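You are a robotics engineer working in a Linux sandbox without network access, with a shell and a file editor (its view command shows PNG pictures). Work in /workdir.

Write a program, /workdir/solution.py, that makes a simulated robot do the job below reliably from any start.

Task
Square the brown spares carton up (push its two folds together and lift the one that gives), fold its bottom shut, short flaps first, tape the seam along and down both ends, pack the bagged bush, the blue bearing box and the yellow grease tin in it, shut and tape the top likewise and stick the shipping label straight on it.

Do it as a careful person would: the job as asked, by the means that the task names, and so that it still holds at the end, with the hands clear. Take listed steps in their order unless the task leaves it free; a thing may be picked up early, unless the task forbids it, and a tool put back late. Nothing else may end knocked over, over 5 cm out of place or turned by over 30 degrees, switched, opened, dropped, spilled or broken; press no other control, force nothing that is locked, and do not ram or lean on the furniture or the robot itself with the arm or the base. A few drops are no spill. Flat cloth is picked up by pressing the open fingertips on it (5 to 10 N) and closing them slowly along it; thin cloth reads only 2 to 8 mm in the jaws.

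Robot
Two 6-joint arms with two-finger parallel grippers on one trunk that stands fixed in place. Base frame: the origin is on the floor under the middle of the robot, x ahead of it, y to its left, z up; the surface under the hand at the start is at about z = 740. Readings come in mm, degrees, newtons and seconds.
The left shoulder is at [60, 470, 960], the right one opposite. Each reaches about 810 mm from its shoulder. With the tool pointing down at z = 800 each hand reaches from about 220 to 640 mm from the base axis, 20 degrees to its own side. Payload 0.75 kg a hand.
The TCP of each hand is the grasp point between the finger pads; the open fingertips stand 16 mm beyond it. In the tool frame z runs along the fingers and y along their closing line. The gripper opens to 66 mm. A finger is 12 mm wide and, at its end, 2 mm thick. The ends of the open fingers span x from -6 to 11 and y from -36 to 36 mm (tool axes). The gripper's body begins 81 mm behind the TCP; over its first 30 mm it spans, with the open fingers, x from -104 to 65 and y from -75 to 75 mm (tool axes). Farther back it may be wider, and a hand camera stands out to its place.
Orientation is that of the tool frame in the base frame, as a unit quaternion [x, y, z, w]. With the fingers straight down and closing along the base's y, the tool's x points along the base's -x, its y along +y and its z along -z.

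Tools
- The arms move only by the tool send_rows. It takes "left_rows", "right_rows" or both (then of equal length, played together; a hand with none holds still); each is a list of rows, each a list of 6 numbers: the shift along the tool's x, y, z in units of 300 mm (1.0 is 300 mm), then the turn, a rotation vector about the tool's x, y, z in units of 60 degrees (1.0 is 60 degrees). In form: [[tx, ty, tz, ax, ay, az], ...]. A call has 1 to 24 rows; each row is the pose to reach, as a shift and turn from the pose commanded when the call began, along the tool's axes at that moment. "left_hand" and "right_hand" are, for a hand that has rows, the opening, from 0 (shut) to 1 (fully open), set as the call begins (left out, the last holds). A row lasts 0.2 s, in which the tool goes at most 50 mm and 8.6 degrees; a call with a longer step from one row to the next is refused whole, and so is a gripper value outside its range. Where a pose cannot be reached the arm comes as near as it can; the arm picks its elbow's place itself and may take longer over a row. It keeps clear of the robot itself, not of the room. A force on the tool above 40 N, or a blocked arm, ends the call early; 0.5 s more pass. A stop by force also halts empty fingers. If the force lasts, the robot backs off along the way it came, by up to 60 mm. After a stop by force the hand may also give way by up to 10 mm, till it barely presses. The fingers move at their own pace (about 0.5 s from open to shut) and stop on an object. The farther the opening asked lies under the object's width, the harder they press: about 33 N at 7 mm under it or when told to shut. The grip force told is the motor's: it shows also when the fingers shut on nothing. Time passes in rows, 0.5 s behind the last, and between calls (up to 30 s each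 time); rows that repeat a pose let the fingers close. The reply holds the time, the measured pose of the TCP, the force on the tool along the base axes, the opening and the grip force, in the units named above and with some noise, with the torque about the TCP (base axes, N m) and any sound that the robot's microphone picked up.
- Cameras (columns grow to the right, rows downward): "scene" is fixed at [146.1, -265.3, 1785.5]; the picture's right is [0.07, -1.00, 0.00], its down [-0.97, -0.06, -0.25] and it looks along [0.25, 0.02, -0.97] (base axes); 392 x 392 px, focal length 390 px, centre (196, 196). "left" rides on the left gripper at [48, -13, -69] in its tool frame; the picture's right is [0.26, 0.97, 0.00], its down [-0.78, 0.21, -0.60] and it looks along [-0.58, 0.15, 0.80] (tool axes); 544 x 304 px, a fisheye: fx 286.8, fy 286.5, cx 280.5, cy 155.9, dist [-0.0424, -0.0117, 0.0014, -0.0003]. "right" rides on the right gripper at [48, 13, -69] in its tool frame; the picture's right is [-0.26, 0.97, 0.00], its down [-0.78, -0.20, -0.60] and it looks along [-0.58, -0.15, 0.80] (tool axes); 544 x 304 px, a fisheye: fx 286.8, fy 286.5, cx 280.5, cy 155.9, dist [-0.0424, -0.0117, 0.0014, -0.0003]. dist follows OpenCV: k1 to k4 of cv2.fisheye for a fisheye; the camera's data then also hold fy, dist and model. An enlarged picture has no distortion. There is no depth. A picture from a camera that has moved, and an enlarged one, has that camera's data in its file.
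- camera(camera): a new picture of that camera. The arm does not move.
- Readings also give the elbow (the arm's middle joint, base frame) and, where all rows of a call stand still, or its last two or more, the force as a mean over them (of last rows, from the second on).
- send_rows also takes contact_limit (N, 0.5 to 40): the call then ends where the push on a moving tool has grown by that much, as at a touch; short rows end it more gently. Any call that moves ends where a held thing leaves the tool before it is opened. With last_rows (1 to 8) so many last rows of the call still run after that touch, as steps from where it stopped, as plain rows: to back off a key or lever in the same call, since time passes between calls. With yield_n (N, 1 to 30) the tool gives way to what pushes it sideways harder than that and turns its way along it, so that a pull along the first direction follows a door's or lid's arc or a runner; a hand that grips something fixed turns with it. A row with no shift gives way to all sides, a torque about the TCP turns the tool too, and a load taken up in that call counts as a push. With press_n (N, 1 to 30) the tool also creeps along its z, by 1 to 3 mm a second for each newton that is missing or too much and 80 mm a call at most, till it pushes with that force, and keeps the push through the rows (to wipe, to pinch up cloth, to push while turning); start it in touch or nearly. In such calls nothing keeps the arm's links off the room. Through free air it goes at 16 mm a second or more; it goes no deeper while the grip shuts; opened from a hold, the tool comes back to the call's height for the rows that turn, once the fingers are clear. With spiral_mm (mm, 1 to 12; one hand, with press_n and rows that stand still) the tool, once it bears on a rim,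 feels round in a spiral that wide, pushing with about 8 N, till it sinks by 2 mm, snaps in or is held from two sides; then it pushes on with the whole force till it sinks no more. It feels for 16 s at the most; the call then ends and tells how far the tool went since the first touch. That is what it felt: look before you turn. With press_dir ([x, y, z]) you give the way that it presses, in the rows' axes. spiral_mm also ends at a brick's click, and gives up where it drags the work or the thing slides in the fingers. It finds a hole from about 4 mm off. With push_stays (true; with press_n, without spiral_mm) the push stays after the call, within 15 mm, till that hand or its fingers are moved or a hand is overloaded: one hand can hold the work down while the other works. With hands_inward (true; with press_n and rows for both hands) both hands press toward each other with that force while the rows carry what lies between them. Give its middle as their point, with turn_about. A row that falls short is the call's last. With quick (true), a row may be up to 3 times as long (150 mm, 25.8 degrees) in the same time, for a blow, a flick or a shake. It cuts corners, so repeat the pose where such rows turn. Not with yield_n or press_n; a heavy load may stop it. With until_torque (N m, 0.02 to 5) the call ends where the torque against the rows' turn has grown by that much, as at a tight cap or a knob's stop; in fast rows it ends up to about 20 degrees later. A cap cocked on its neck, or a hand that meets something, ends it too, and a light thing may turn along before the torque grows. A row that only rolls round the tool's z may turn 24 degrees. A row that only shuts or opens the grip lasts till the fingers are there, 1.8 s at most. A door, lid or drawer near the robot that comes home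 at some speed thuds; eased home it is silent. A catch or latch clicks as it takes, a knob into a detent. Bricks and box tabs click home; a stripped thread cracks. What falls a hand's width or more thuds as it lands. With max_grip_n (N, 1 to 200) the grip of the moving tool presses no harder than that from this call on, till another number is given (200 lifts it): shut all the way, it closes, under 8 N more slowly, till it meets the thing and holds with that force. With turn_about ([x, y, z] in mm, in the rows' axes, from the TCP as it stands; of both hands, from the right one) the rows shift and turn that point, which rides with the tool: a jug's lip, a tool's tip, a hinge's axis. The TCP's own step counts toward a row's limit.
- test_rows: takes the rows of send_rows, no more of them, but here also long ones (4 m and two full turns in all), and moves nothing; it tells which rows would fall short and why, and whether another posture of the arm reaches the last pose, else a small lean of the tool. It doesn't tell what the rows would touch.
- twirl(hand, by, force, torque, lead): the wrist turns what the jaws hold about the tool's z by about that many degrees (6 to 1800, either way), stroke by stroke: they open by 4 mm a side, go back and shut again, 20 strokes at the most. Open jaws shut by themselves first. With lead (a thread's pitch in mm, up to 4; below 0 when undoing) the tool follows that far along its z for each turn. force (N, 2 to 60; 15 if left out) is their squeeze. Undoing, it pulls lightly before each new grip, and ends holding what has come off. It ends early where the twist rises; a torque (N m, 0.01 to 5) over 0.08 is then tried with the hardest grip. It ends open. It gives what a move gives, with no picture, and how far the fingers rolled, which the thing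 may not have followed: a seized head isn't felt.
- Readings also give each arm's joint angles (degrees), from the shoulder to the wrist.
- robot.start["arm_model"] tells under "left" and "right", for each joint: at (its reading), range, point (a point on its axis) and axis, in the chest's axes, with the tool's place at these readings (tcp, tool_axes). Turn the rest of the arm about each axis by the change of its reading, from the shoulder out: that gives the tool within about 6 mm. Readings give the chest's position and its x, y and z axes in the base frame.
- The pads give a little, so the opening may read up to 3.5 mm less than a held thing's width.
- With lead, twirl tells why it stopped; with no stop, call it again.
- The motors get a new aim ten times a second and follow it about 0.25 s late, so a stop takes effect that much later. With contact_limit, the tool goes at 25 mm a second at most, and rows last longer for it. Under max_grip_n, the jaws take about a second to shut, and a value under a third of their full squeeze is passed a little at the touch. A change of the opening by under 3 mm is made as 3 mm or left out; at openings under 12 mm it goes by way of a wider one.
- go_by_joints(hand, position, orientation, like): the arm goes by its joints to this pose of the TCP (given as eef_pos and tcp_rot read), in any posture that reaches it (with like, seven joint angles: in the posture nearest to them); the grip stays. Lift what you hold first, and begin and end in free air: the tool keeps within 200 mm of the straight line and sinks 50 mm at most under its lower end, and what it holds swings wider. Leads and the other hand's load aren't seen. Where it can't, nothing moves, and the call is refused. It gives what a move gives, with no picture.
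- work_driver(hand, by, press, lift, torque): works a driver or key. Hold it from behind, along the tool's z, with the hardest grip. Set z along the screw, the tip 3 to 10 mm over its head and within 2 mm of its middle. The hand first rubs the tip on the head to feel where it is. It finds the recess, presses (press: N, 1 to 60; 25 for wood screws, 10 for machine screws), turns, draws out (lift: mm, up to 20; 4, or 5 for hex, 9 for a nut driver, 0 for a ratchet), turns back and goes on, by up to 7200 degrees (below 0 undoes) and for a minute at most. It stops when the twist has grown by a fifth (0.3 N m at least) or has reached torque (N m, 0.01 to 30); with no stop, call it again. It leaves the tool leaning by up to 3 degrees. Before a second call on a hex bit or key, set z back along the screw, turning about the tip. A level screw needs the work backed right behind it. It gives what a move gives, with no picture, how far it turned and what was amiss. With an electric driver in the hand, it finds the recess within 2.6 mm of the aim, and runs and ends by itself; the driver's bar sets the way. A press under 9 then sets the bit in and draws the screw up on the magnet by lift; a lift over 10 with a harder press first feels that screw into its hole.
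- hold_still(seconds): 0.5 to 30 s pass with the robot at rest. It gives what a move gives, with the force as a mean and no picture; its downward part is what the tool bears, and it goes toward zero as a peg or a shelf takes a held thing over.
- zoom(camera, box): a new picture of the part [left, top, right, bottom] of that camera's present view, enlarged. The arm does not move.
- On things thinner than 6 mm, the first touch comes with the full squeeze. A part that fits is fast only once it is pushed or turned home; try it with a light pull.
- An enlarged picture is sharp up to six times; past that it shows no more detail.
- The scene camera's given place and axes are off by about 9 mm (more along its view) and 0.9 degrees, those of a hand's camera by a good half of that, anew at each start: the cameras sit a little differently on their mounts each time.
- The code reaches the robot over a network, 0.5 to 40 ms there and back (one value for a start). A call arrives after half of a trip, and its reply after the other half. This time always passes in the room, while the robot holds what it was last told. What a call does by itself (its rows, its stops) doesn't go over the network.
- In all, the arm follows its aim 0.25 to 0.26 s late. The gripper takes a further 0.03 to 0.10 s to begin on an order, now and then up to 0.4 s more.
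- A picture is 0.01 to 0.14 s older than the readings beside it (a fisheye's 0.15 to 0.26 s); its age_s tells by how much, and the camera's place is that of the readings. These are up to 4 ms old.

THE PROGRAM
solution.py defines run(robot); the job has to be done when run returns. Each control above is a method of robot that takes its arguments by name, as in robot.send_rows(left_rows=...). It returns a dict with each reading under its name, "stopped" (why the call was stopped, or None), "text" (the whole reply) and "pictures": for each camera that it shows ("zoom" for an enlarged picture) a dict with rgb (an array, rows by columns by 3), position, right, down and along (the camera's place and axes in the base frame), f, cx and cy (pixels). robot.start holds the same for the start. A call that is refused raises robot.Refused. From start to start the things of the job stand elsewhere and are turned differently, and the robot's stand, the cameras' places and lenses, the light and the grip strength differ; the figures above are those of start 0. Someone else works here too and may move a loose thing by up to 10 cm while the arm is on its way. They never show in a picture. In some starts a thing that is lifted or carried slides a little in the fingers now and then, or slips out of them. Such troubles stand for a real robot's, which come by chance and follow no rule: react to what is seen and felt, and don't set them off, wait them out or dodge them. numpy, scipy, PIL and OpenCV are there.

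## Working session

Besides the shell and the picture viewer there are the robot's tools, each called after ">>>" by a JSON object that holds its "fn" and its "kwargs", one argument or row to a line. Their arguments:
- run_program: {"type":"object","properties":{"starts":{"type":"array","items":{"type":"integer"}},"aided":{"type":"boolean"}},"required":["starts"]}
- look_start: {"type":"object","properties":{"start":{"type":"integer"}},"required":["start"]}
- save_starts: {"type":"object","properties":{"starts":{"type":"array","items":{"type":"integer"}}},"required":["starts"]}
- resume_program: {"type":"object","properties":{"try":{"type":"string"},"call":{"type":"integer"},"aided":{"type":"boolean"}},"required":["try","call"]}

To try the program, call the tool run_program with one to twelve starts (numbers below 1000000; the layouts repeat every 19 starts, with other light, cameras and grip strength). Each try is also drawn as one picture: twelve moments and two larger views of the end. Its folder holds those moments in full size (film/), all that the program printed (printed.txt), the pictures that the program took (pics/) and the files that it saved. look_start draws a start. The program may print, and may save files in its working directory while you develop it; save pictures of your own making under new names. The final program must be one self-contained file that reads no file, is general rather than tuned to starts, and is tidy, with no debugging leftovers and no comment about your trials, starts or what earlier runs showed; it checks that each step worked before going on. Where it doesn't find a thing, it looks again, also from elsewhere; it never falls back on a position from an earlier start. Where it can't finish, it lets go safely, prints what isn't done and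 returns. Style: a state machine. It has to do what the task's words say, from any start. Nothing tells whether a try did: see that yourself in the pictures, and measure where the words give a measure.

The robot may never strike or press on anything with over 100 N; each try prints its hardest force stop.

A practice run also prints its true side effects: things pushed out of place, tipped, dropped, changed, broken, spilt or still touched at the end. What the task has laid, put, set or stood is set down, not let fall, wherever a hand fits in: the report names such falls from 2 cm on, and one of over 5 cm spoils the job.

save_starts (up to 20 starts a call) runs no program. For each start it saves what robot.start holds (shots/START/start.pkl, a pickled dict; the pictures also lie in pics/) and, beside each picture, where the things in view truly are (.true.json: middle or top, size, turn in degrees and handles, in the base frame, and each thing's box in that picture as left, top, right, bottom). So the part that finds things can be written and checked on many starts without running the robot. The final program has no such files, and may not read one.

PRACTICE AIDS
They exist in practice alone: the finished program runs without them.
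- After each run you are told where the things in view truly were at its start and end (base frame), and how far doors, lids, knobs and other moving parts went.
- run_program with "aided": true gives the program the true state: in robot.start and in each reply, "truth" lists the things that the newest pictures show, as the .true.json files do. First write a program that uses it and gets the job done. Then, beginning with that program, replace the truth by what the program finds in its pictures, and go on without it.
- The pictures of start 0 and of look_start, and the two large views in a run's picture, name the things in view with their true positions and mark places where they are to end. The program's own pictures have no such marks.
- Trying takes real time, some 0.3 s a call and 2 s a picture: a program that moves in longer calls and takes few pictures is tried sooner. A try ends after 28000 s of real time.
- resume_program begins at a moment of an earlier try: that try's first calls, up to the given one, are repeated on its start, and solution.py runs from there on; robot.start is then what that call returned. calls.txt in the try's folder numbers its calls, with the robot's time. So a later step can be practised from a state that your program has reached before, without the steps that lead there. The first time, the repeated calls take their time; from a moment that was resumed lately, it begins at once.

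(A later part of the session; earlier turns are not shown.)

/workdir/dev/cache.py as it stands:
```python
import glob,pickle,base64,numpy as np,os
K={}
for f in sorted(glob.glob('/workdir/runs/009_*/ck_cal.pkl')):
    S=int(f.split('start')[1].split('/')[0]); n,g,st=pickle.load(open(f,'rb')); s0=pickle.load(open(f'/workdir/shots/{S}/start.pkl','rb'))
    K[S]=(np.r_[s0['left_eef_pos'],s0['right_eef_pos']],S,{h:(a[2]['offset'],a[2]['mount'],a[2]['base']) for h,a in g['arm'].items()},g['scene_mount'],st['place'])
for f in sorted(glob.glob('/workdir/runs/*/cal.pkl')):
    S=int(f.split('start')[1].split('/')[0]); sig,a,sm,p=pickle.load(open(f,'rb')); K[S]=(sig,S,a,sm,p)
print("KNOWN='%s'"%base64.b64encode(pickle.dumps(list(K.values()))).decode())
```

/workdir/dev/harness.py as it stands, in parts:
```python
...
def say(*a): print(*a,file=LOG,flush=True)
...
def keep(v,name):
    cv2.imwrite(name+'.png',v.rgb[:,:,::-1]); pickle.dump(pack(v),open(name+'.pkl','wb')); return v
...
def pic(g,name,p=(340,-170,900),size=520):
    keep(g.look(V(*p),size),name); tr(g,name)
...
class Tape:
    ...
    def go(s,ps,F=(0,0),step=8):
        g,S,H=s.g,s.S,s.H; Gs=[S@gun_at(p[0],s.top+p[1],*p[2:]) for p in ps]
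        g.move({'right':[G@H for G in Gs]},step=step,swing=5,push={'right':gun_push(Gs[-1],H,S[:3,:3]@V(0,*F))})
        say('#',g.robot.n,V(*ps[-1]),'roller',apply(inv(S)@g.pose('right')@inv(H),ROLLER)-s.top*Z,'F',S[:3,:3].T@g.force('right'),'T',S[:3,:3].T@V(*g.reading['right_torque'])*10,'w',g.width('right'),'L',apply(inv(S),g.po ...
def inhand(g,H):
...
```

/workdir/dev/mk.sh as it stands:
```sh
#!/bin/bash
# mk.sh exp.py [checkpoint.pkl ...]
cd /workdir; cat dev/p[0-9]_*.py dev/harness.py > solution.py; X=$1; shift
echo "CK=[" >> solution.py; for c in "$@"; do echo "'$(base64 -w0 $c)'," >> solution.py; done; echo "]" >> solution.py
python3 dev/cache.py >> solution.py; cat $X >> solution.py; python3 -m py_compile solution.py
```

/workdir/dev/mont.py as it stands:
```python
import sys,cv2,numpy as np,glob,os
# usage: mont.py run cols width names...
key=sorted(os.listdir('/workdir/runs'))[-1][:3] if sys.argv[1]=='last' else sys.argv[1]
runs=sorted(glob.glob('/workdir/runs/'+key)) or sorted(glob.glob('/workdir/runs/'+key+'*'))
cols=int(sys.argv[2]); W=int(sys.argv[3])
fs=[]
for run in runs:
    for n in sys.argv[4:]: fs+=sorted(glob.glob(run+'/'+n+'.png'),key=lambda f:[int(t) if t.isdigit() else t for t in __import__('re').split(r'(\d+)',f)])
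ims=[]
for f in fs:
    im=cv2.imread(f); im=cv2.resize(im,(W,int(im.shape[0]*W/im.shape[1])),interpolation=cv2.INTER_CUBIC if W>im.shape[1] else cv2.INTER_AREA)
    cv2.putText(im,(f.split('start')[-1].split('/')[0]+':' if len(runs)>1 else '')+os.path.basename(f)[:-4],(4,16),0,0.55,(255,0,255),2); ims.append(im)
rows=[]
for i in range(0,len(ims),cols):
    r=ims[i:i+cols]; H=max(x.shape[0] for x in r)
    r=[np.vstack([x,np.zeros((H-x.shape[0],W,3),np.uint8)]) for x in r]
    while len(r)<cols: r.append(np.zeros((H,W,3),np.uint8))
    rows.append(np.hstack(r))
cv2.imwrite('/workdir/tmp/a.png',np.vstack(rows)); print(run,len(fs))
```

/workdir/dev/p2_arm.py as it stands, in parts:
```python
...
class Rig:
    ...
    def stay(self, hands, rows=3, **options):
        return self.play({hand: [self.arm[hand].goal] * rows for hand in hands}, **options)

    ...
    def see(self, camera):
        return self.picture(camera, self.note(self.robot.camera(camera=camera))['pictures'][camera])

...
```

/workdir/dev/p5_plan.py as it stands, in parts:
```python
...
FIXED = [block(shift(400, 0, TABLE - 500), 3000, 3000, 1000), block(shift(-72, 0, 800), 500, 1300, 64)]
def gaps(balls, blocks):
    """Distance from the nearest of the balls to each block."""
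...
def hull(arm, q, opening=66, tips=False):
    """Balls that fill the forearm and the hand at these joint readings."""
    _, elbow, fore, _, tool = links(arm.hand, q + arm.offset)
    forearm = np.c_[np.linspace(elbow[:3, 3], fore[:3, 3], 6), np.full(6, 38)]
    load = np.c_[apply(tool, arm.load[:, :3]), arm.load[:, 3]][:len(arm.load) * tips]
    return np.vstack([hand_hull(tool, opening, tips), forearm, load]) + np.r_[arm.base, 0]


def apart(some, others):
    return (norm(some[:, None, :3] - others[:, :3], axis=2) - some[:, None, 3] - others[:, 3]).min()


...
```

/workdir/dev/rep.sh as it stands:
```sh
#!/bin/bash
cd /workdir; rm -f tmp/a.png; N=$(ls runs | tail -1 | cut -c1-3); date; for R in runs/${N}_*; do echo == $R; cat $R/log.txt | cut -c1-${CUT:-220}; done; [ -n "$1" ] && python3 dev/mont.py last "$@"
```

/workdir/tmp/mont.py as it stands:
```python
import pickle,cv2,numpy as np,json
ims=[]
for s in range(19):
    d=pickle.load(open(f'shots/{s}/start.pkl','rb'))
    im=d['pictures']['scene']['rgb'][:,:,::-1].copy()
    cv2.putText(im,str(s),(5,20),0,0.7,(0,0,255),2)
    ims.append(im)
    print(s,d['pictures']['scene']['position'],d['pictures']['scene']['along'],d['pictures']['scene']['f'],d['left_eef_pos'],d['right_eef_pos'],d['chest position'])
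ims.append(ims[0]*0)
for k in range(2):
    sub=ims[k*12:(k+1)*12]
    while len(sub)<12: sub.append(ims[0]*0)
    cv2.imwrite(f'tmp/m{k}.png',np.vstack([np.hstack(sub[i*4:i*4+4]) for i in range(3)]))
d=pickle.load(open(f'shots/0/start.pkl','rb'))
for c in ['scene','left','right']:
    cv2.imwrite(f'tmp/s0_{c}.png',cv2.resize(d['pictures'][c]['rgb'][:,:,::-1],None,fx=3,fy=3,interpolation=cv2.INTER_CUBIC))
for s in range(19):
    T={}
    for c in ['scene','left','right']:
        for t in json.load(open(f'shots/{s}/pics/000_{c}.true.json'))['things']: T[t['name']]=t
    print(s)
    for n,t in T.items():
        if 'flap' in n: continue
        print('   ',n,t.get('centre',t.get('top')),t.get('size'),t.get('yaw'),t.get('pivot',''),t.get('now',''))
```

View /workdir/tmp/a.png

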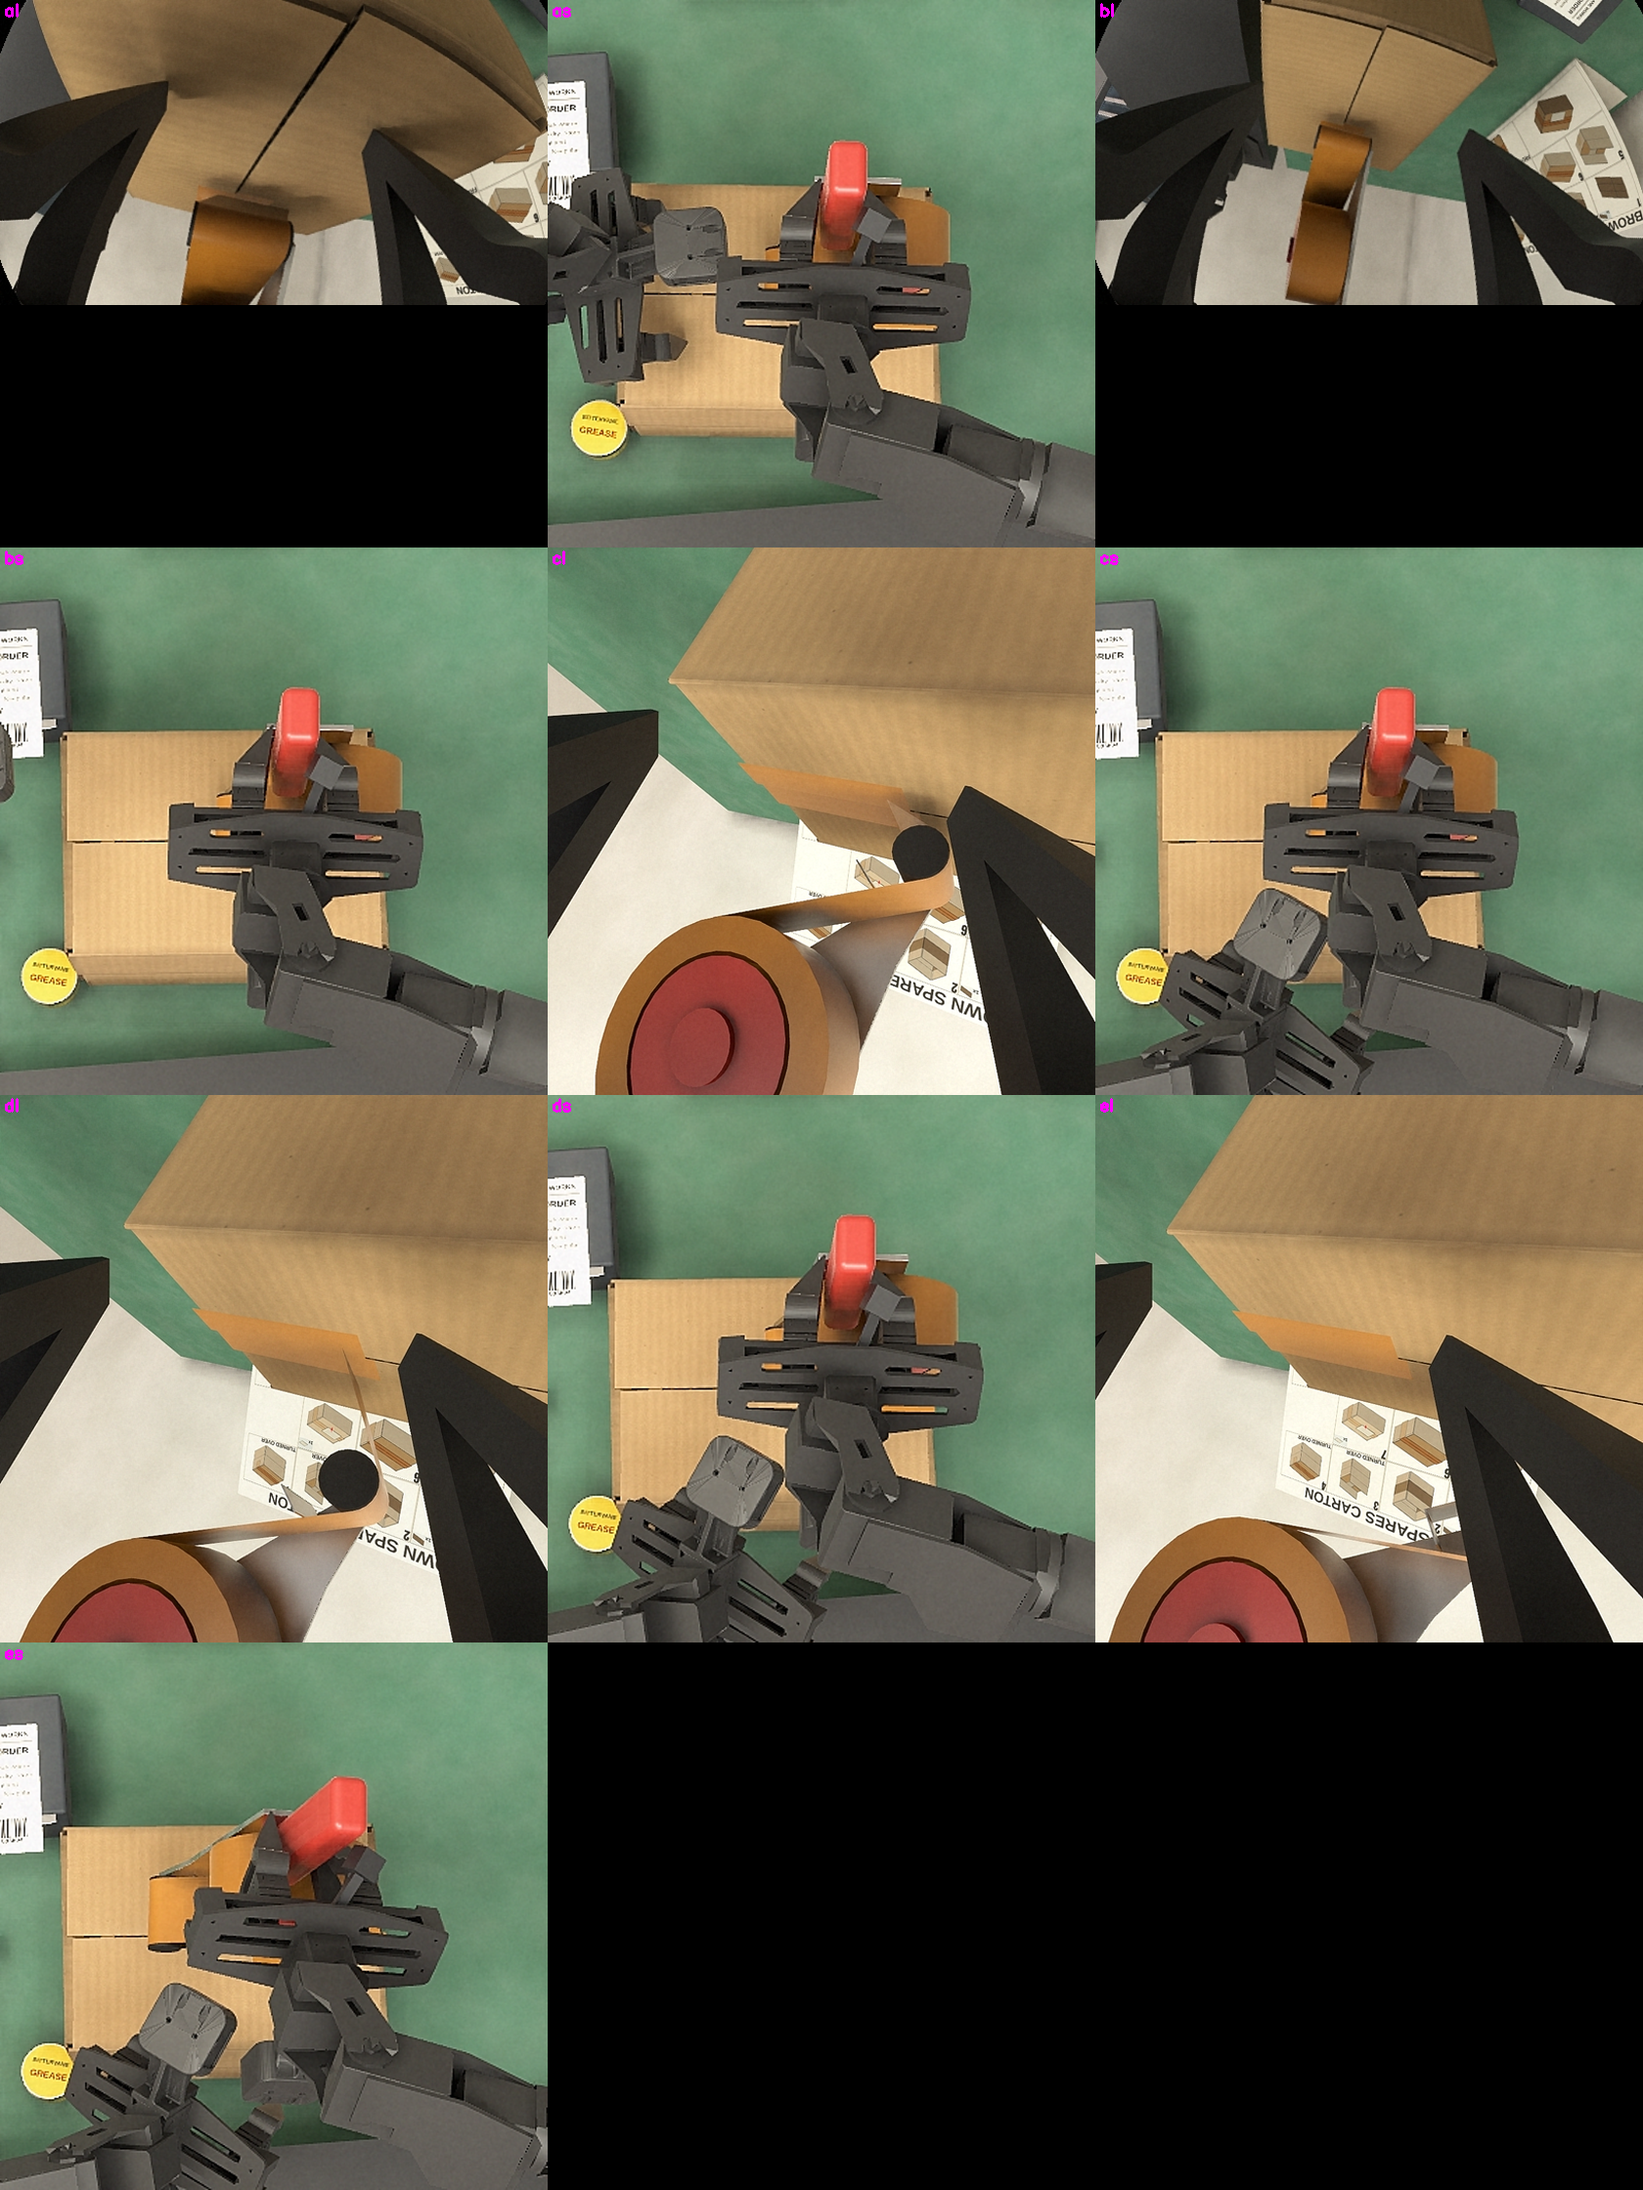

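```bash
cd /workdir && cat > dev/e17.py <<'EOF'
def main(g,st):
    S,G,H=st['S'],st['G'],st['H']; top=191.3; t=Tape(g,S,top,H)
    def both(n): inhand(g,H); pic(g,n+'s',(290,-70,900),220)
    def room():
        a=g.arm['right']; b=hull(a,a.goal,22,True); say('  room',gaps(b,FIXED+B),apart(b,hull(g.arm['left'],g.arm['left'].goal,20,True)),a.goal.round())
    t.go([(150,-55,45)],(0,0)); t.go([(175,-45,65)],(0,0)); both('a')
    for n,L,F,z0,z1 in (('b',52,4,-5,-20),('c',65,3,-20,-35),('d',80,3,-35,-55)):
        t.go([(150,z0,L)],(0,0),step=15); t.go([(137,z0,L)],(0,0),step=4); t.go([(135.7,z0,L)]*2,(-F,0)); t.go([(135.7,z1,L)],(-F,0),step=5); room(); inhand(g,H)
        t.go([(150,z1,L)],(0,0)); t.go([(180,-40,65)],(0,0)); both(n)
EOF
dev/mk.sh dev/e17.py runs/042_start13/ck_wall.pkl && python3 dev/dry.py 13 0 v | grep -v '^#' | tail -30
```

```text
resumed 0.0
   INHAND none 20
  room [273.9 181.9 309.9 254.3 272. ] 67.66982086358942 [ 92.  34.  68. -71.  84.  44.]
   INHAND none 20
   INHAND none 20
  room [211.8 119.8 290.7 209.1 235. ] 71.1549041573973 [ 94.  45.  60. -76.  90.  38.]
   INHAND none 20
   INHAND none 20
  room [132.7  40.7 268.9 150.1 191. ] 98.53994304745417 [ 95.  60.  50. -83.  95.  29.]
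   INHAND none 20
   INHAND none 20
t 26 calls 45
```

>>> {"fn": "resume_program", "kwargs": {
  "try": "042_start13",
  "call": 136,
  "aided": true
}}

```text
start 13: the program ran to its end; ended at 212 s after 32 calls; force stops 0; side effects: spares carton back bottom is still touched; spares gun is still touched; picture: runs/044_start13/film.png
truly, at the start (base frame, mm): brown spares carton middle [370.0, -145.0, 742.0], turned -90.0 degrees; bagged bush middle [369.0, 117.0, 760.0], turned 138.0 degrees; brown spares carton inside top [325.0, -145.0, 828.0], turned -90.0 degrees; blue bearing box middle [284.0, 238.0, 751.0], turned -159.0 degrees; yellow grease tin middle [261.0, 49.0, 755.0], turned -103.0 degrees; shipping label middle [500.0, 80.0, 815.0], turned -90.0 degrees; label feeder middle [526.0, 80.0, 777.0], turned -90.0 degrees; brown spares carton left bottom flap middle [280.0, -110.0, 749.0], turned to 0.0 degrees (shut 90.0, open 0.0); brown spares carton left wall middle [370.0, -110.0, 749.0], turned to 2.0 degrees (shut 90.0, open 0.0); brown spares carton front bottom flap middle [276.0, -145.0, 742.0], turned to 0.0 degrees (shut 90.0, open 0.0); brown spares carton left top flap middle [460.0, -110.0, 749.0], turned to 0.0 degrees (shut 90.0, open 0.0); brown spares carton back bottom flap middle [276.0, -315.0, 752.0], turned to 0.0 degrees (shut 90.0, open 0.0); brown spares carton back wall middle [370.0, -315.0, 752.0], turned to 178.0 degrees (shut 90.0, open 0.0); brown spares carton front top flap middle [464.0, -145.0, 742.0], turned to 0.0 degrees (shut 90.0, open 0.0); brown spares carton back top flap middle [464.0, -315.0, 752.0], turned to 0.0 degrees (shut 90.0, open 0.0)
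truly, at the end (base frame, mm): brown spares carton middle [291.0, -235.0, 876.0], turned -56.0 degrees; bagged bush middle [369.0, 117.0, 760.0], turned 138.0 degrees; brown spares carton inside top [363.0, -187.0, 921.0], turned -56.0 degrees; blue bearing box middle [284.0, 238.0, 751.0], turned -159.0 degrees; shipping label middle [500.0, 80.0, 815.0], turned -90.0 degrees; red tape gun middle [210.0, 68.0, 1011.0], turned -59.0 degrees; brown spares carton left bottom flap middle [320.0, -125.0, 923.0], turned to 89.9 degrees (shut 90.0, open 0.0); brown spares carton left wall middle [298.0, -88.0, 876.0], turned to 87.7 degrees (shut 90.0, open 0.0); brown spares carton back bottom flap middle [403.0, -169.0, 927.0], turned to 90.0 degrees (shut 90.0, open 0.0); brown spares carton back wall middle [439.0, -145.0, 876.0], turned to 92.3 degrees (shut 90.0, open 0.0); brown spares carton front bottom flap middle [327.0, -211.0, 927.0], turned to 90.0 degrees (shut 90.0, open 0.0); brown spares carton left top flap middle [298.0, -88.0, 787.0], turned to -0.0 degrees (shut 90.0, open 0.0); brown spares carton back top flap middle [439.0, -145.0, 783.0], turned to 0.0 degrees (shut 90.0, open 0.0); brown spares carton right bottom flap middle [410.0, -255.0, 923.0], turned to 89.8 degrees (shut 90.0, open 0.0); brown spares carton front top flap middle [292.0, -235.0, 783.0], turned to 1.1 degrees (shut 90.0, open 0.0); label feeder middle [526.0, 80.0, 777.0], turned -90.0 degrees
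truly, parts that move: brown spares carton left bottom flap turns from 90 (shut) to 0 (open) degrees: 0 at the start, 0 to 90 on the way, 89.9 at the end; brown spares carton left wall turns from 90 (shut) to 0 (open) degrees: 2 at the start, 2 to 87.7 on the way, 87.7 at the end; brown spares carton front bottom flap turns from 90 (shut) to 0 (open) degrees: 0 at the start, 0 to 90.3 on the way, 90 at the end; brown spares carton left top flap turns from 90 (shut) to 0 (open) degrees: 0 at the start, 0 to 0 on the way, -0 at the end; brown spares carton back bottom flap turns from 90 (shut) to 0 (open) degrees: 0 at the start, 0 to 90.3 on the way, 90 at the end; brown spares carton back wall turns from 90 (shut) to 0 (open) degrees: 178 at the start, 92.3 to 178 on the way, 92.3 at the end; brown spares carton front top flap turns from 90 (shut) to 0 (open) degrees: 0 at the start, 0 to 1.3 on the way, 1.1 at the end; brown spares carton back top flap turns from 90 (shut) to 0 (open) degrees: 0 at the start, 0 to 0 on the way, 0 at the end
```

```bash
cd /workdir && dev/rep.sh 4 440 '?s' | grep -v TRUTH
```

```text
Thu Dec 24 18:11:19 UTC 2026
== runs/044_start13
resumed 0.3
# 137 [150. -55.  45.] roller [ -0.7 150.2 -51.1] F [-2.4 -3.7 -4.7] T [ 2.5 -0.9  0.4] w 21.8 L [ 67.  94. 204.] [-1.  1. 14.]
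# 138 [175. -45.  65.] roller [ -0.7 173.7 -43.4] F [-3.1 -6.2 -3.5] T [ 3.2 -0.2  0.7] w 21.8 L [ 67.  94. 204.] [-0.  1. 13.]
   INHAND scene mid [ 4.4  3.4 -3.5] handle [ 4.2  3.7 -6.3] roller~ [4.7 2.8 0.7] w 21.8 27.8 q [ 96.  55.  42. -76.  94.  31.]
  STOP #141 stopped in row 5 (right hand): the arm was blocked; the commanded pose is now the measured one
# 141 [150.  -5.  52.] roller [ -9.  152.4 -89.3] F [ 0.8 -0.  -3.5] T [ 2.5 -1.1 -0.6] w 21.8 L [ 67.  94. 204.] [-1.  1.  3.]
# 143 [137.  -5.  52.] roller [  3.1 135.4   0.4] F [ 1.9  5.8 -4. ] T [ 2.5 -0.9 -0.7] w 21.8 L [ 66.  94. 205.] [-0.  0. -0.]
# 144 [135.7  -5.   52. ] roller [  5.8 123.6   4.3] F [ 3.1  5.3 -3.2] T [ 2.8 -0.6  0.2] w 21.8 L [ 66.  94. 205.] [-0.  1.  0.]
# 145 [135.7 -20.   52. ] roller [  4.1 121.5  -2.7] F [ 1.   1.4 -2.4] T [ 3.1 -0.5 -1. ] w 21.8 L [ 66.  94. 205.] [-0. -0.  0.]
  room [273.9 181.9 309.9 254.3 272. ] 68.79790941216937 [ 92.  34.  68. -71.  84.  44.]
   INHAND scene mid [ 3.9  3.7 -4.2] handle [ 3.7  4.9 -6.2] roller~ [ 4.1  1.9 -1.3] w 21.8 28.3 q [ 91.  32.  68. -71.  84.  40.]
# 147 [150. -20.  52.] roller [  0.5 146.7  -9.6] F [-1.6 -3.2 -5.5] T [ 2.6 -1.   0.9] w 21.8 L [ 66.  94. 205.] [-0.  0. -0.]
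# 148 [180. -40.  65.] roller [  2.9 178.6 -31.2] F [-2.  -6.6 -4.6] T [3.5 0.3 0.8] w 21.8 L [ 66.  94. 205.] [ 0. -1. -0.]
   INHAND scene mid [ 3.9  3.1 -3.5] handle [ 4.   3.8 -6. ] roller~ [3.8 2.1 0.3] w 21.8 28.0 q [ 96.  56.  39. -76.  94.  28.]
  STOP #151 stopped in row 3 (right hand): the arm was blocked; the commanded pose is now the measured one
# 151 [150. -20.  65.] roller [ -2.6 144.  -60.5] F [-2.1 -3.8 -4.2] T [ 2.9 -0.7  0.5] w 21.8 L [ 66.  94. 205.] [ 0. -0. -0.]
# 152 [137. -20.  65.] roller [  1.5 141.1  -7.4] F [ 2.9  5.1 -5.3] T [2.7 0.  0.4] w 21.8 L [ 66.  94. 205.] [ 1. -0.  0.]
# 153 [135.7 -20.   65. ] roller [  4.7 129.   -5.5] F [ 3.6  5.5 -5.3] T [ 2.6 -0.   0. ] w 21.8 L [ 66.  94. 205.] [ 1.  0. -1.]
# 154 [135.7 -35.   65. ] roller [  3.9 129.  -13.7] F [ 0.8  0.9 -3. ] T [ 2.  -0.5 -0.8] w 21.8 L [ 66.  94. 205.] [ 0.  0. -0.]
  room [211.8 119.8 290.7 209.1 235. ] 71.48637504602556 [ 94.  45.  60. -76.  90.  38.]
   INHAND scene mid [ 5.2  2.4 -3.7] handle [ 4.3  4.  -5.3] roller~ [ 6.6  0.1 -1.3] w 21.8 27.7 q [ 93.  44.  59. -77.  91.  36.]
# 156 [150. -35.  65.] roller [  1.1 152.3 -17.6] F [-2.  -4.9 -4.4] T [3.3 0.  0.7] w 21.8 L [ 66.  94. 205.] [1. 1. 2.]
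# 157 [180. -40.  65.] roller [  3.  182.9 -21.2] F [-3.1 -6.7 -5.2] T [ 3.  -0.2  0.8] w 21.8 L [ 66.  94. 205.] [-1.  0. -0.]
   INHAND scene mid [ 5.3  2.8 -3.5] handle [ 4.6  4.5 -6.5] roller~ [6.2 0.2 1. ] w 21.8 27.6 q [ 96.  56.  36. -77.  95.  27.]
# 160 [150. -35.  80.] roller [  3.1 153.4 -17.7] F [ 0.4 -0.1 -2.3] T [3.3 0.  0.6] w 21.8 L [ 66.  94. 205.] [ 1. -0.  0.]
# 161 [137. -35.  80.] roller [  2.1 140.9 -20.2] F [ 2.4  7.1 -6.1] T [ 2.3 -0.5 -0.5] w 21.8 L [ 66.  94. 205.] [-0. -0.  0.]
# 162 [135.7 -35.   80. ] roller [  5.9 132.8 -20.1] F [ 1.7  4.  -5.4] T [ 2.8 -0.8  0.6] w 21.8 L [ 66.  94. 205.] [0. 0. 0.]
# 163 [135.7 -55.   80. ] roller [  5.6 132.2 -34.6] F [ 0.3 -0.8 -3.9] T [ 1.9 -0.8 -0.6] w 21.8 L [ 66.  94. 205.] [-0. -0.  1.]
  room [132.7  40.7 268.9 150.1 191. ] 98.80947090762353 [ 95.  60.  50. -83.  95.  29.]
   INHAND scene mid [ 4.7  1.5 -3.7] handle [ 4.7  2.3 -6.4] roller~ [4.8 0.4 0.4] w 21.8 27.9 q [ 94.  59.  49. -84.  96.  27.]
# 165 [150. -55.  80.] roller [  4.4 154.5 -39.3] F [-2.7 -5.1 -2.6] T [3.2 0.5 0.5] w 21.8 L [ 66.  94. 205.] [-0.  0.  1.]
# 166 [180. -40.  65.] roller [  1.6 183.  -26. ] F [ 0.5  1.  -5.5] T [ 2.6 -0.7 -0.6] w 21.8 L [ 66.  94. 205.] [-0.  0.  0.]
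   INHAND scene mid [ 5.3  3.  -3.8] handle [ 4.5  3.8 -6.7] roller~ [6.5 1.8 0.6] w 21.8 28.0 q [ 96.  58.  35. -78.  95.  26.]
/workdir/runs/044_start13 4
```

View /workdir/tmp/a.png

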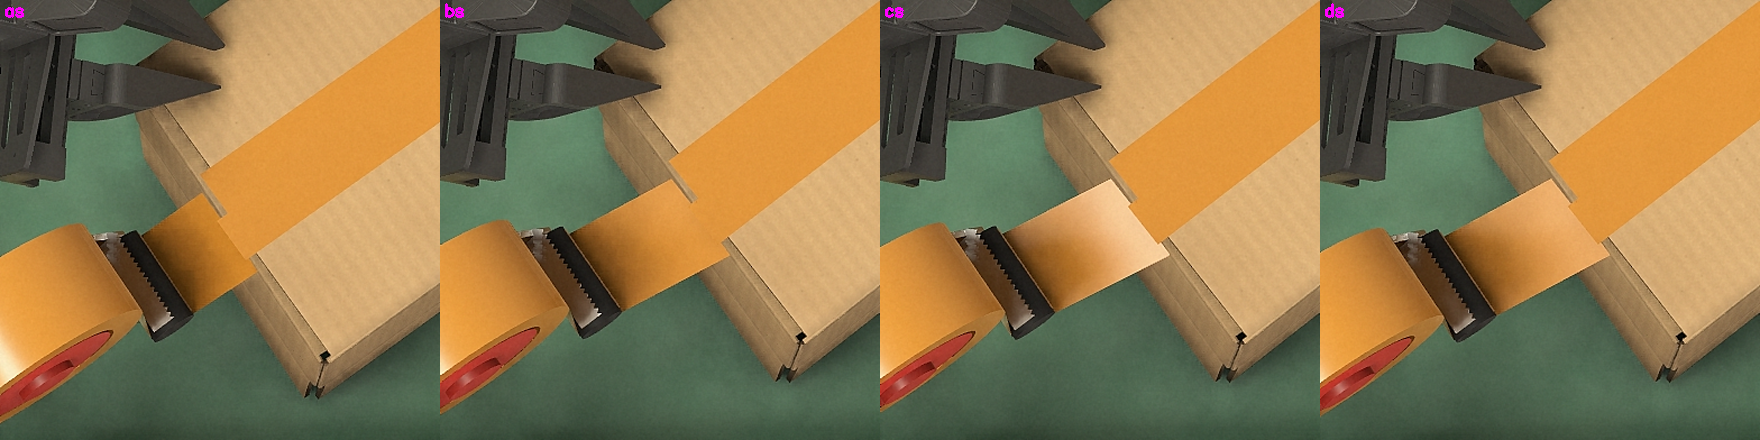

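```bash
cd /workdir && python3 -c "
import cv2,numpy as np
a=cv2.imread('runs/043_start13/as.png'); print(a.shape); H=a.shape[0]; c=a[int(H*.33):int(H*.76),int(H*.3):int(H*.73)]; c=cv2.resize(c,(600,600),interpolation=cv2.INTER_CUBIC)
b=cv2.imread('runs/044_start13/as.png'); H=b.shape[0]; b=cv2.resize(b[int(H*.25):int(H*.85),int(H*.2):int(H*.8)],(600,600),interpolation=cv2.INTER_CUBIC)
z=cv2.resize(cv2.imread('runs/043_start13/z1.png'),(600,600),interpolation=cv2.INTER_CUBIC)
f=cv2.imread('runs/044_start13/film/02_'+[x[3:] for x in __import__('os').listdir('runs/044_start13/film') if x[:2]=='02'][0]); print(f.shape)
v=cv2.resize(cv2.imread('runs/030_start13/v1.png'),(1074,600)); f=cv2.resize(f,(726,600))
cv2.imwrite('tmp/a.png',np.vstack([np.hstack([c,b,z]),np.hstack([v,f])]))"
```

```text
(392, 392, 3)
(400, 640, 3)
```

View /workdir/tmp/a.png

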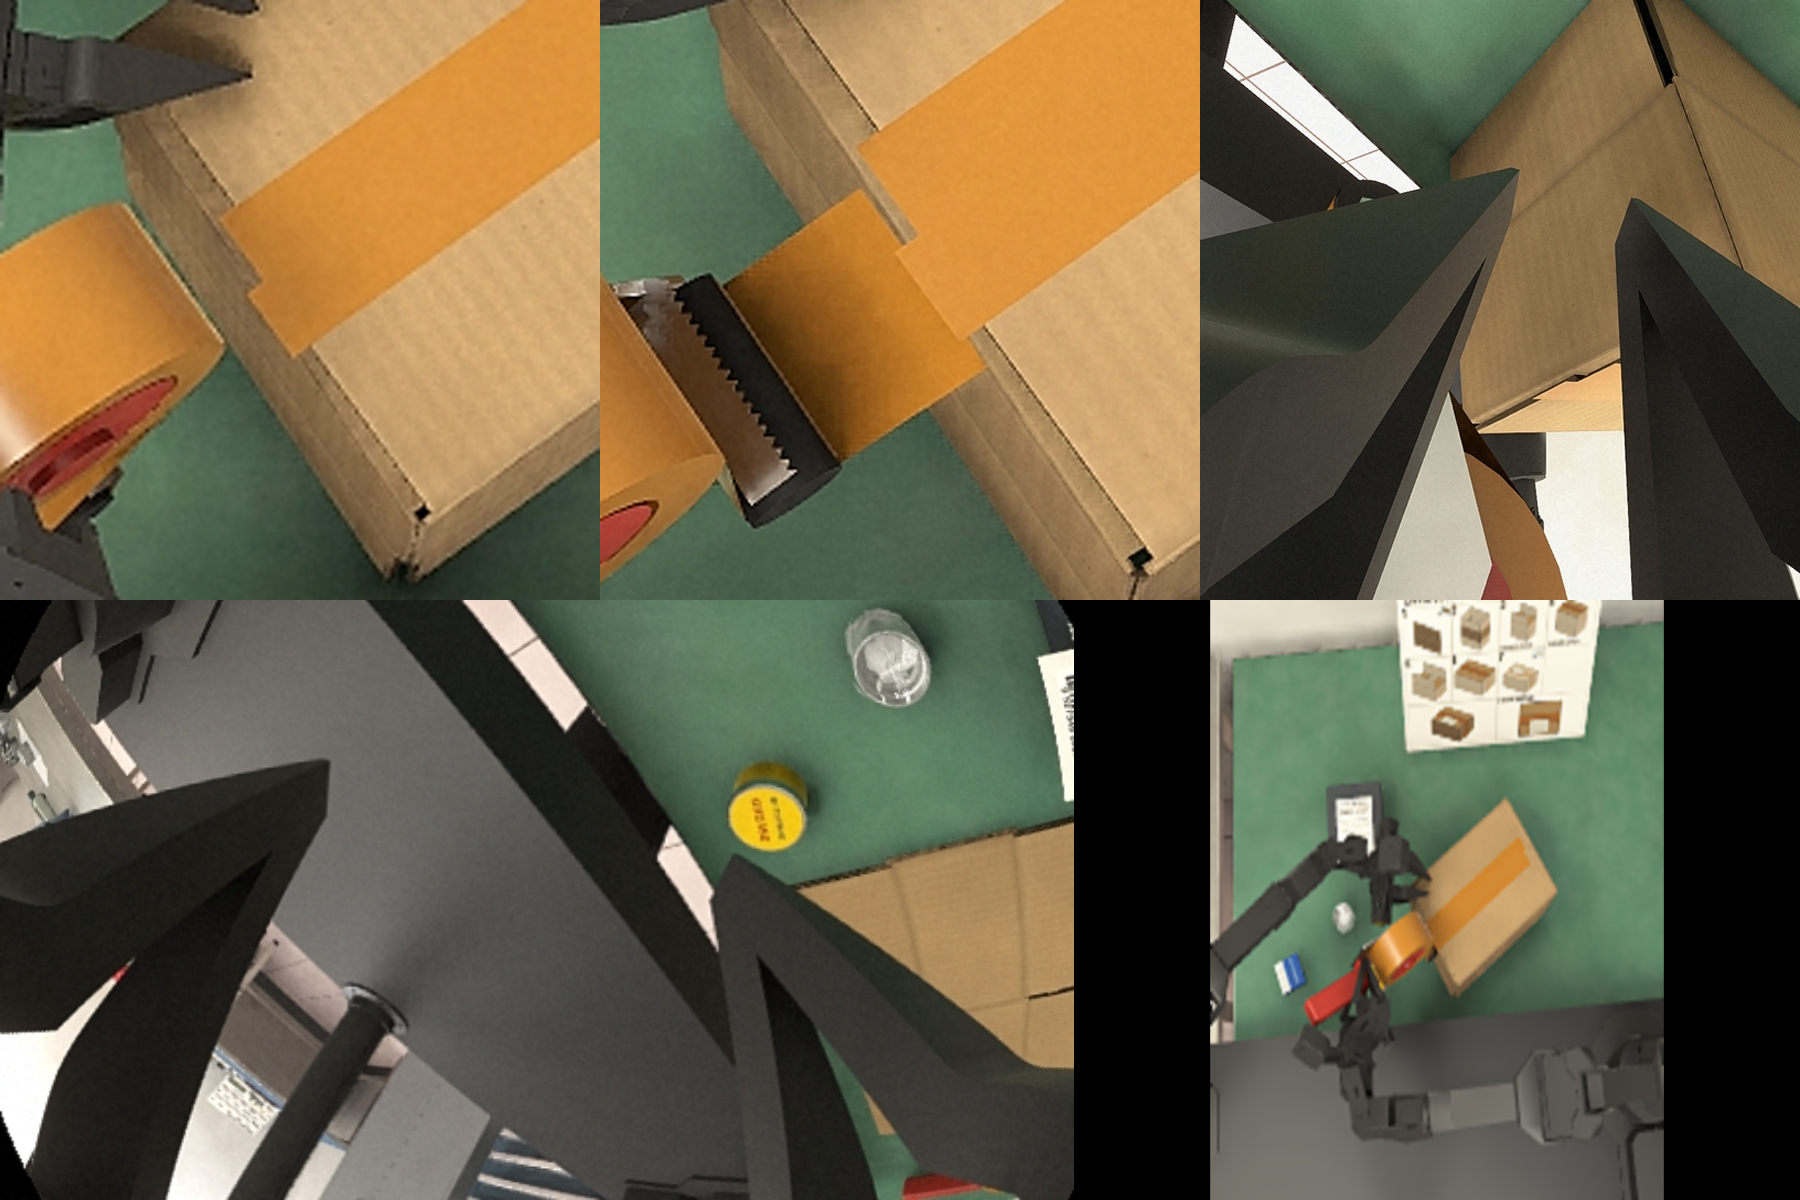

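```bash
cd /workdir && cat > dev/e17.py <<'EOF'
def main(g,st):
    S,G,H=st['S'],st['G'],st['H']; top=191.3; t=Tape(g,S,top,H)
    def both(n): keep(g.see('left'),n+'l'); pic(g,n+'s',(290,-70,900),220)
    g.stay(['left'],3,push={'left':-16*Z})
    t.go([(170,-55,45)],(0,0)); both('a')
    for n,L,F,z0,z1 in (('b',45,5,-10,-45),('c',60,2.5,-10,-45),('d',60,5,-10,-45)):
        t.go([(150,z0,L)],(0,0),step=5); t.go([(137,z0,L)],(0,0),step=4); t.go([(135.7,z0,L)]*2,(-F,0)); t.go([(135.7,z1,L)],(-F,0),step=4); inhand(g,H)
        t.go([(150,z1,L)],(0,0)); t.go([(175,z1,45)],(0,0),step=5); both(n)
EOF
dev/mk.sh dev/e17.py runs/042_start13/ck_wall.pkl
```

```text
(no output)
```

>>> {"fn": "resume_program", "kwargs": {
  "try": "042_start13",
  "call": 136,
  "aided": true
}}

```text
start 13: the program ran to its end; ended at 207 s after 31 calls; force stops 0; side effects: spares carton back bottom is still touched; spares gun is still touched; picture: runs/045_start13/film.png
truly, at the start (base frame, mm): brown spares carton middle [370.0, -145.0, 742.0], turned -90.0 degrees; bagged bush middle [369.0, 117.0, 760.0], turned 138.0 degrees; brown spares carton inside top [325.0, -145.0, 828.0], turned -90.0 degrees; blue bearing box middle [284.0, 238.0, 751.0], turned -159.0 degrees; yellow grease tin middle [261.0, 49.0, 755.0], turned -103.0 degrees; shipping label middle [500.0, 80.0, 815.0], turned -90.0 degrees; label feeder middle [526.0, 80.0, 777.0], turned -90.0 degrees; brown spares carton left bottom flap middle [280.0, -110.0, 749.0], turned to 0.0 degrees (shut 90.0, open 0.0); brown spares carton left wall middle [370.0, -110.0, 749.0], turned to 2.0 degrees (shut 90.0, open 0.0); brown spares carton front bottom flap middle [276.0, -145.0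, 742.0], turned to 0.0 degrees (shut 90.0, open 0.0); brown spares carton left top flap middle [460.0, -110.0, 749.0], turned to 0.0 degrees (shut 90.0, open 0.0); brown spares carton back bottom flap middle [276.0, -315.0, 752.0], turned to 0.0 degrees (shut 90.0, open 0.0); brown spares carton back wall middle [370.0, -315.0, 752.0], turned to 178.0 degrees (shut 90.0, open 0.0); brown spares carton front top flap middle [464.0, -145.0, 742.0], turned to 0.0 degrees (shut 90.0, open 0.0); brown spares carton back top flap middle [464.0, -315.0, 752.0], turned to 0.0 degrees (shut 90.0, open 0.0)
truly, at the end (base frame, mm): brown spares carton middle [279.0, -220.0, 876.0], turned -59.0 degrees; bagged bush middle [369.0, 117.0, 760.0], turned 138.0 degrees; brown spares carton inside top [353.0, -174.0, 921.0], turned -59.0 degrees; blue bearing box middle [284.0, 238.0, 751.0], turned -159.0 degrees; shipping label middle [500.0, 80.0, 815.0], turned -90.0 degrees; red tape gun middle [235.0, 27.0, 1018.0], turned -61.0 degrees; brown spares carton left bottom flap middle [313.0, -111.0, 923.0], turned to 90.0 degrees (shut 90.0, open 0.0); brown spares carton back bottom flap middle [394.0, -157.0, 927.0], turned to 90.3 degrees (shut 90.0, open 0.0); brown spares carton left wall middle [292.0, -73.0, 876.0], turned to 87.7 degrees (shut 90.0, open 0.0); brown spares carton back wall middle [431.0, -135.0, 876.0], turned to 92.3 degrees (shut 90.0, open 0.0); brown spares carton front bottom flap middle [316.0, -197.0, 927.0], turned to 90.0 degrees (shut 90.0, open 0.0); brown spares carton left top flap middle [292.0, -73.0, 786.0], turned to -0.0 degrees (shut 90.0, open 0.0); brown spares carton right bottom flap middle [397.0, -243.0, 923.0], turned to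 90.0 degrees (shut 90.0, open 0.0); brown spares carton back top flap middle [431.0, -135.0, 783.0], turned to 0.0 degrees (shut 90.0, open 0.0); brown spares carton front top flap middle [280.0, -219.0, 783.0], turned to 1.2 degrees (shut 90.0, open 0.0); label feeder middle [526.0, 80.0, 777.0], turned -90.0 degrees
truly, parts that move: brown spares carton left bottom flap turns from 90 (shut) to 0 (open) degrees: 0 at the start, 0 to 90 on the way, 90 at the end; brown spares carton left wall turns from 90 (shut) to 0 (open) degrees: 2 at the start, 2 to 87.7 on the way, 87.7 at the end; brown spares carton front bottom flap turns from 90 (shut) to 0 (open) degrees: 0 at the start, 0 to 90.3 on the way, 90 at the end; brown spares carton left top flap turns from 90 (shut) to 0 (open) degrees: 0 at the start, 0 to 0 on the way, -0 at the end; brown spares carton back bottom flap turns from 90 (shut) to 0 (open) degrees: 0 at the start, 0 to 90.3 on the way, 90.3 at the end; brown spares carton back wall turns from 90 (shut) to 0 (open) degrees: 178 at the start, 92.3 to 178 on the way, 92.3 at the end; brown spares carton front top flap turns from 90 (shut) to 0 (open) degrees: 0 at the start, 0 to 1.3 on the way, 1.2 at the end; brown spares carton back top flap turns from 90 (shut) to 0 (open) degrees: 0 at the start, 0 to 0 on the way, 0 at the end
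```

```bash
cd /workdir && dev/rep.sh 4 480 '?s' '?l' | grep -v TRUTH
```

```text
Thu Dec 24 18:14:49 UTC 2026
== runs/045_start13
resumed 0.3
# 138 [170. -55.  45.] roller [ -0.9 168.4 -51.9] F [-2.6 -5.  -4. ] T [ 2.5 -0.7  0.7] w 21.8 L [ 67.  95. 204.] [-0. -1. 18.]
# 141 [150. -10.  45.] roller [ -0.5 149.9 -10.6] F [ 3.3  3.9 -4.1] T [ 3.1 -0.9  0.5] w 21.8 L [ 67.  95. 204.] [ 1. -1. 19.]
# 142 [137. -10.  45.] roller [ -1.3 137.2 -10.8] F [ 1.9  5.4 -3.4] T [ 3.  -0.1 -0.9] w 21.8 L [ 67.  95. 204.] [ 1. -1. 18.]
# 143 [135.7 -10.   45. ] roller [ -0.8 133.5 -11.2] F [ 3.   7.2 -3.7] T [ 7.7 -0.6 -0.3] w 22.4 L [ 67.  95. 205.] [ 0. -0. 18.]
# 144 [135.7 -45.   45. ] roller [ -0.9 129.8 -41.1] F [ 0.5  4.5 -2.4] T [ 7.3  0.  -1.6] w 22.4 L [ 67.  95. 205.] [-0. -1. 18.]
   INHAND scene mid [ 3.6  1.1 -3.8] handle [ 2.7  7.7 -6.5] roller~ [ 5.  -8.8  0.3] w 22.4 27.6 q [ 90.  29.  76. -69.  79.  51.]
# 146 [150. -45.  45.] roller [ -2.2 148.3 -39.7] F [-1.2 -3.9 -3.7] T [ 1.9 -0.3  0.5] w 22.4 L [ 67.  95. 204.] [ 1. -0. 18.]
# 147 [175. -45.  45.] roller [  0.2 173.3 -42.4] F [-1.9 -4.5 -4. ] T [ 2.9 -0.7  0.8] w 22.4 L [ 67.  95. 204.] [-0. -0. 19.]
# 150 [150. -10.  60.] roller [ -0.5 149.2  -8.6] F [-1.8 -4.7 -4.3] T [3.  0.1 0.8] w 22.4 L [ 67.  95. 204.] [ 0. -2. 19.]
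# 151 [137. -10.  60.] roller [ -1.5 136.7 -11.2] F [ 3.1  6.1 -3.8] T [ 2.7  0.  -0.9] w 22.4 L [ 67.  95. 204.] [ 1. -1. 18.]
# 152 [135.7 -10.   60. ] roller [ -0.7 132.4  -9.8] F [ 3.   7.4 -3.9] T [ 4.6 -0.2 -1.6] w 22.4 L [ 67.  95. 204.] [ 0. -1. 18.]
# 153 [135.7 -45.   60. ] roller [  0.2 131.2 -40.5] F [ 0.5  2.6 -2. ] T [ 4.3 -0.8 -0.6] w 22.4 L [ 67.  95. 204.] [-0.  0. 19.]
   INHAND scene mid [ 4.   1.  -3.4] handle [ 2.9  7.1 -6.4] roller~ [ 5.7 -8.2  1.2] w 22.4 28.3 q [ 93.  42.  64. -74.  88.  42.]
# 155 [150. -45.  60.] roller [ -0.1 149.  -42.2] F [-2.9 -4.1 -4.5] T [ 3.1 -0.6  0.8] w 22.4 L [ 67.  95. 204.] [ 1. -0. 19.]
# 156 [175. -45.  45.] roller [ -0.5 174.6 -47.7] F [ 3.6  5.3 -5.1] T [ 1.9 -0.9 -0.3] w 22.4 L [ 67.  95. 204.] [ 0. -1. 18.]
# 159 [150. -10.  60.] roller [ -1.1 149.4  -8.7] F [-1.4 -4.6 -4.8] T [3.2 0.1 0.4] w 22.4 L [ 67.  95. 204.] [ 0. -1. 18.]
# 160 [137. -10.  60.] roller [ -0.8 137.1 -11.5] F [ 3.6  4.6 -4.9] T [ 2.4  0.1 -0.8] w 22.4 L [ 67.  95. 204.] [-1. -1. 19.]
# 161 [135.7 -10.   60. ] roller [  1.5 131.8 -10.4] F [ 2.4  6.7 -5.4] T [ 6.9 -0.6  0. ] w 22.4 L [ 67.  95. 204.] [-0. -0. 19.]
# 162 [135.7 -45.   60. ] roller [ -0.3 130.7 -40.2] F [-0.8  5.  -2.9] T [ 7.1  0.4 -1.1] w 22.7 L [ 67.  95. 204.] [ 1. -0. 19.]
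   INHAND scene mid [ 4.6  0.9 -3.9] handle [ 3.8  7.2 -5.9] roller~ [ 5.8 -8.6 -0.8] w 22.7 27.8 q [ 93.  41.  65. -74.  88.  42.]
# 164 [150. -45.  60.] roller [  2.3 147.4 -43.1] F [-2.6 -4.4 -3.7] T [ 2.9 -0.5  0.8] w 22.7 L [ 67.  96. 204.] [ 0. -0. 19.]
# 165 [175. -45.  45.] roller [ -0.6 173.9 -46.7] F [ 2.6  4.1 -4.4] T [ 1.6 -0.8  0. ] w 22.7 L [ 67.  96. 204.] [-0. -1. 18.]
/workdir/runs/045_start13 8
```

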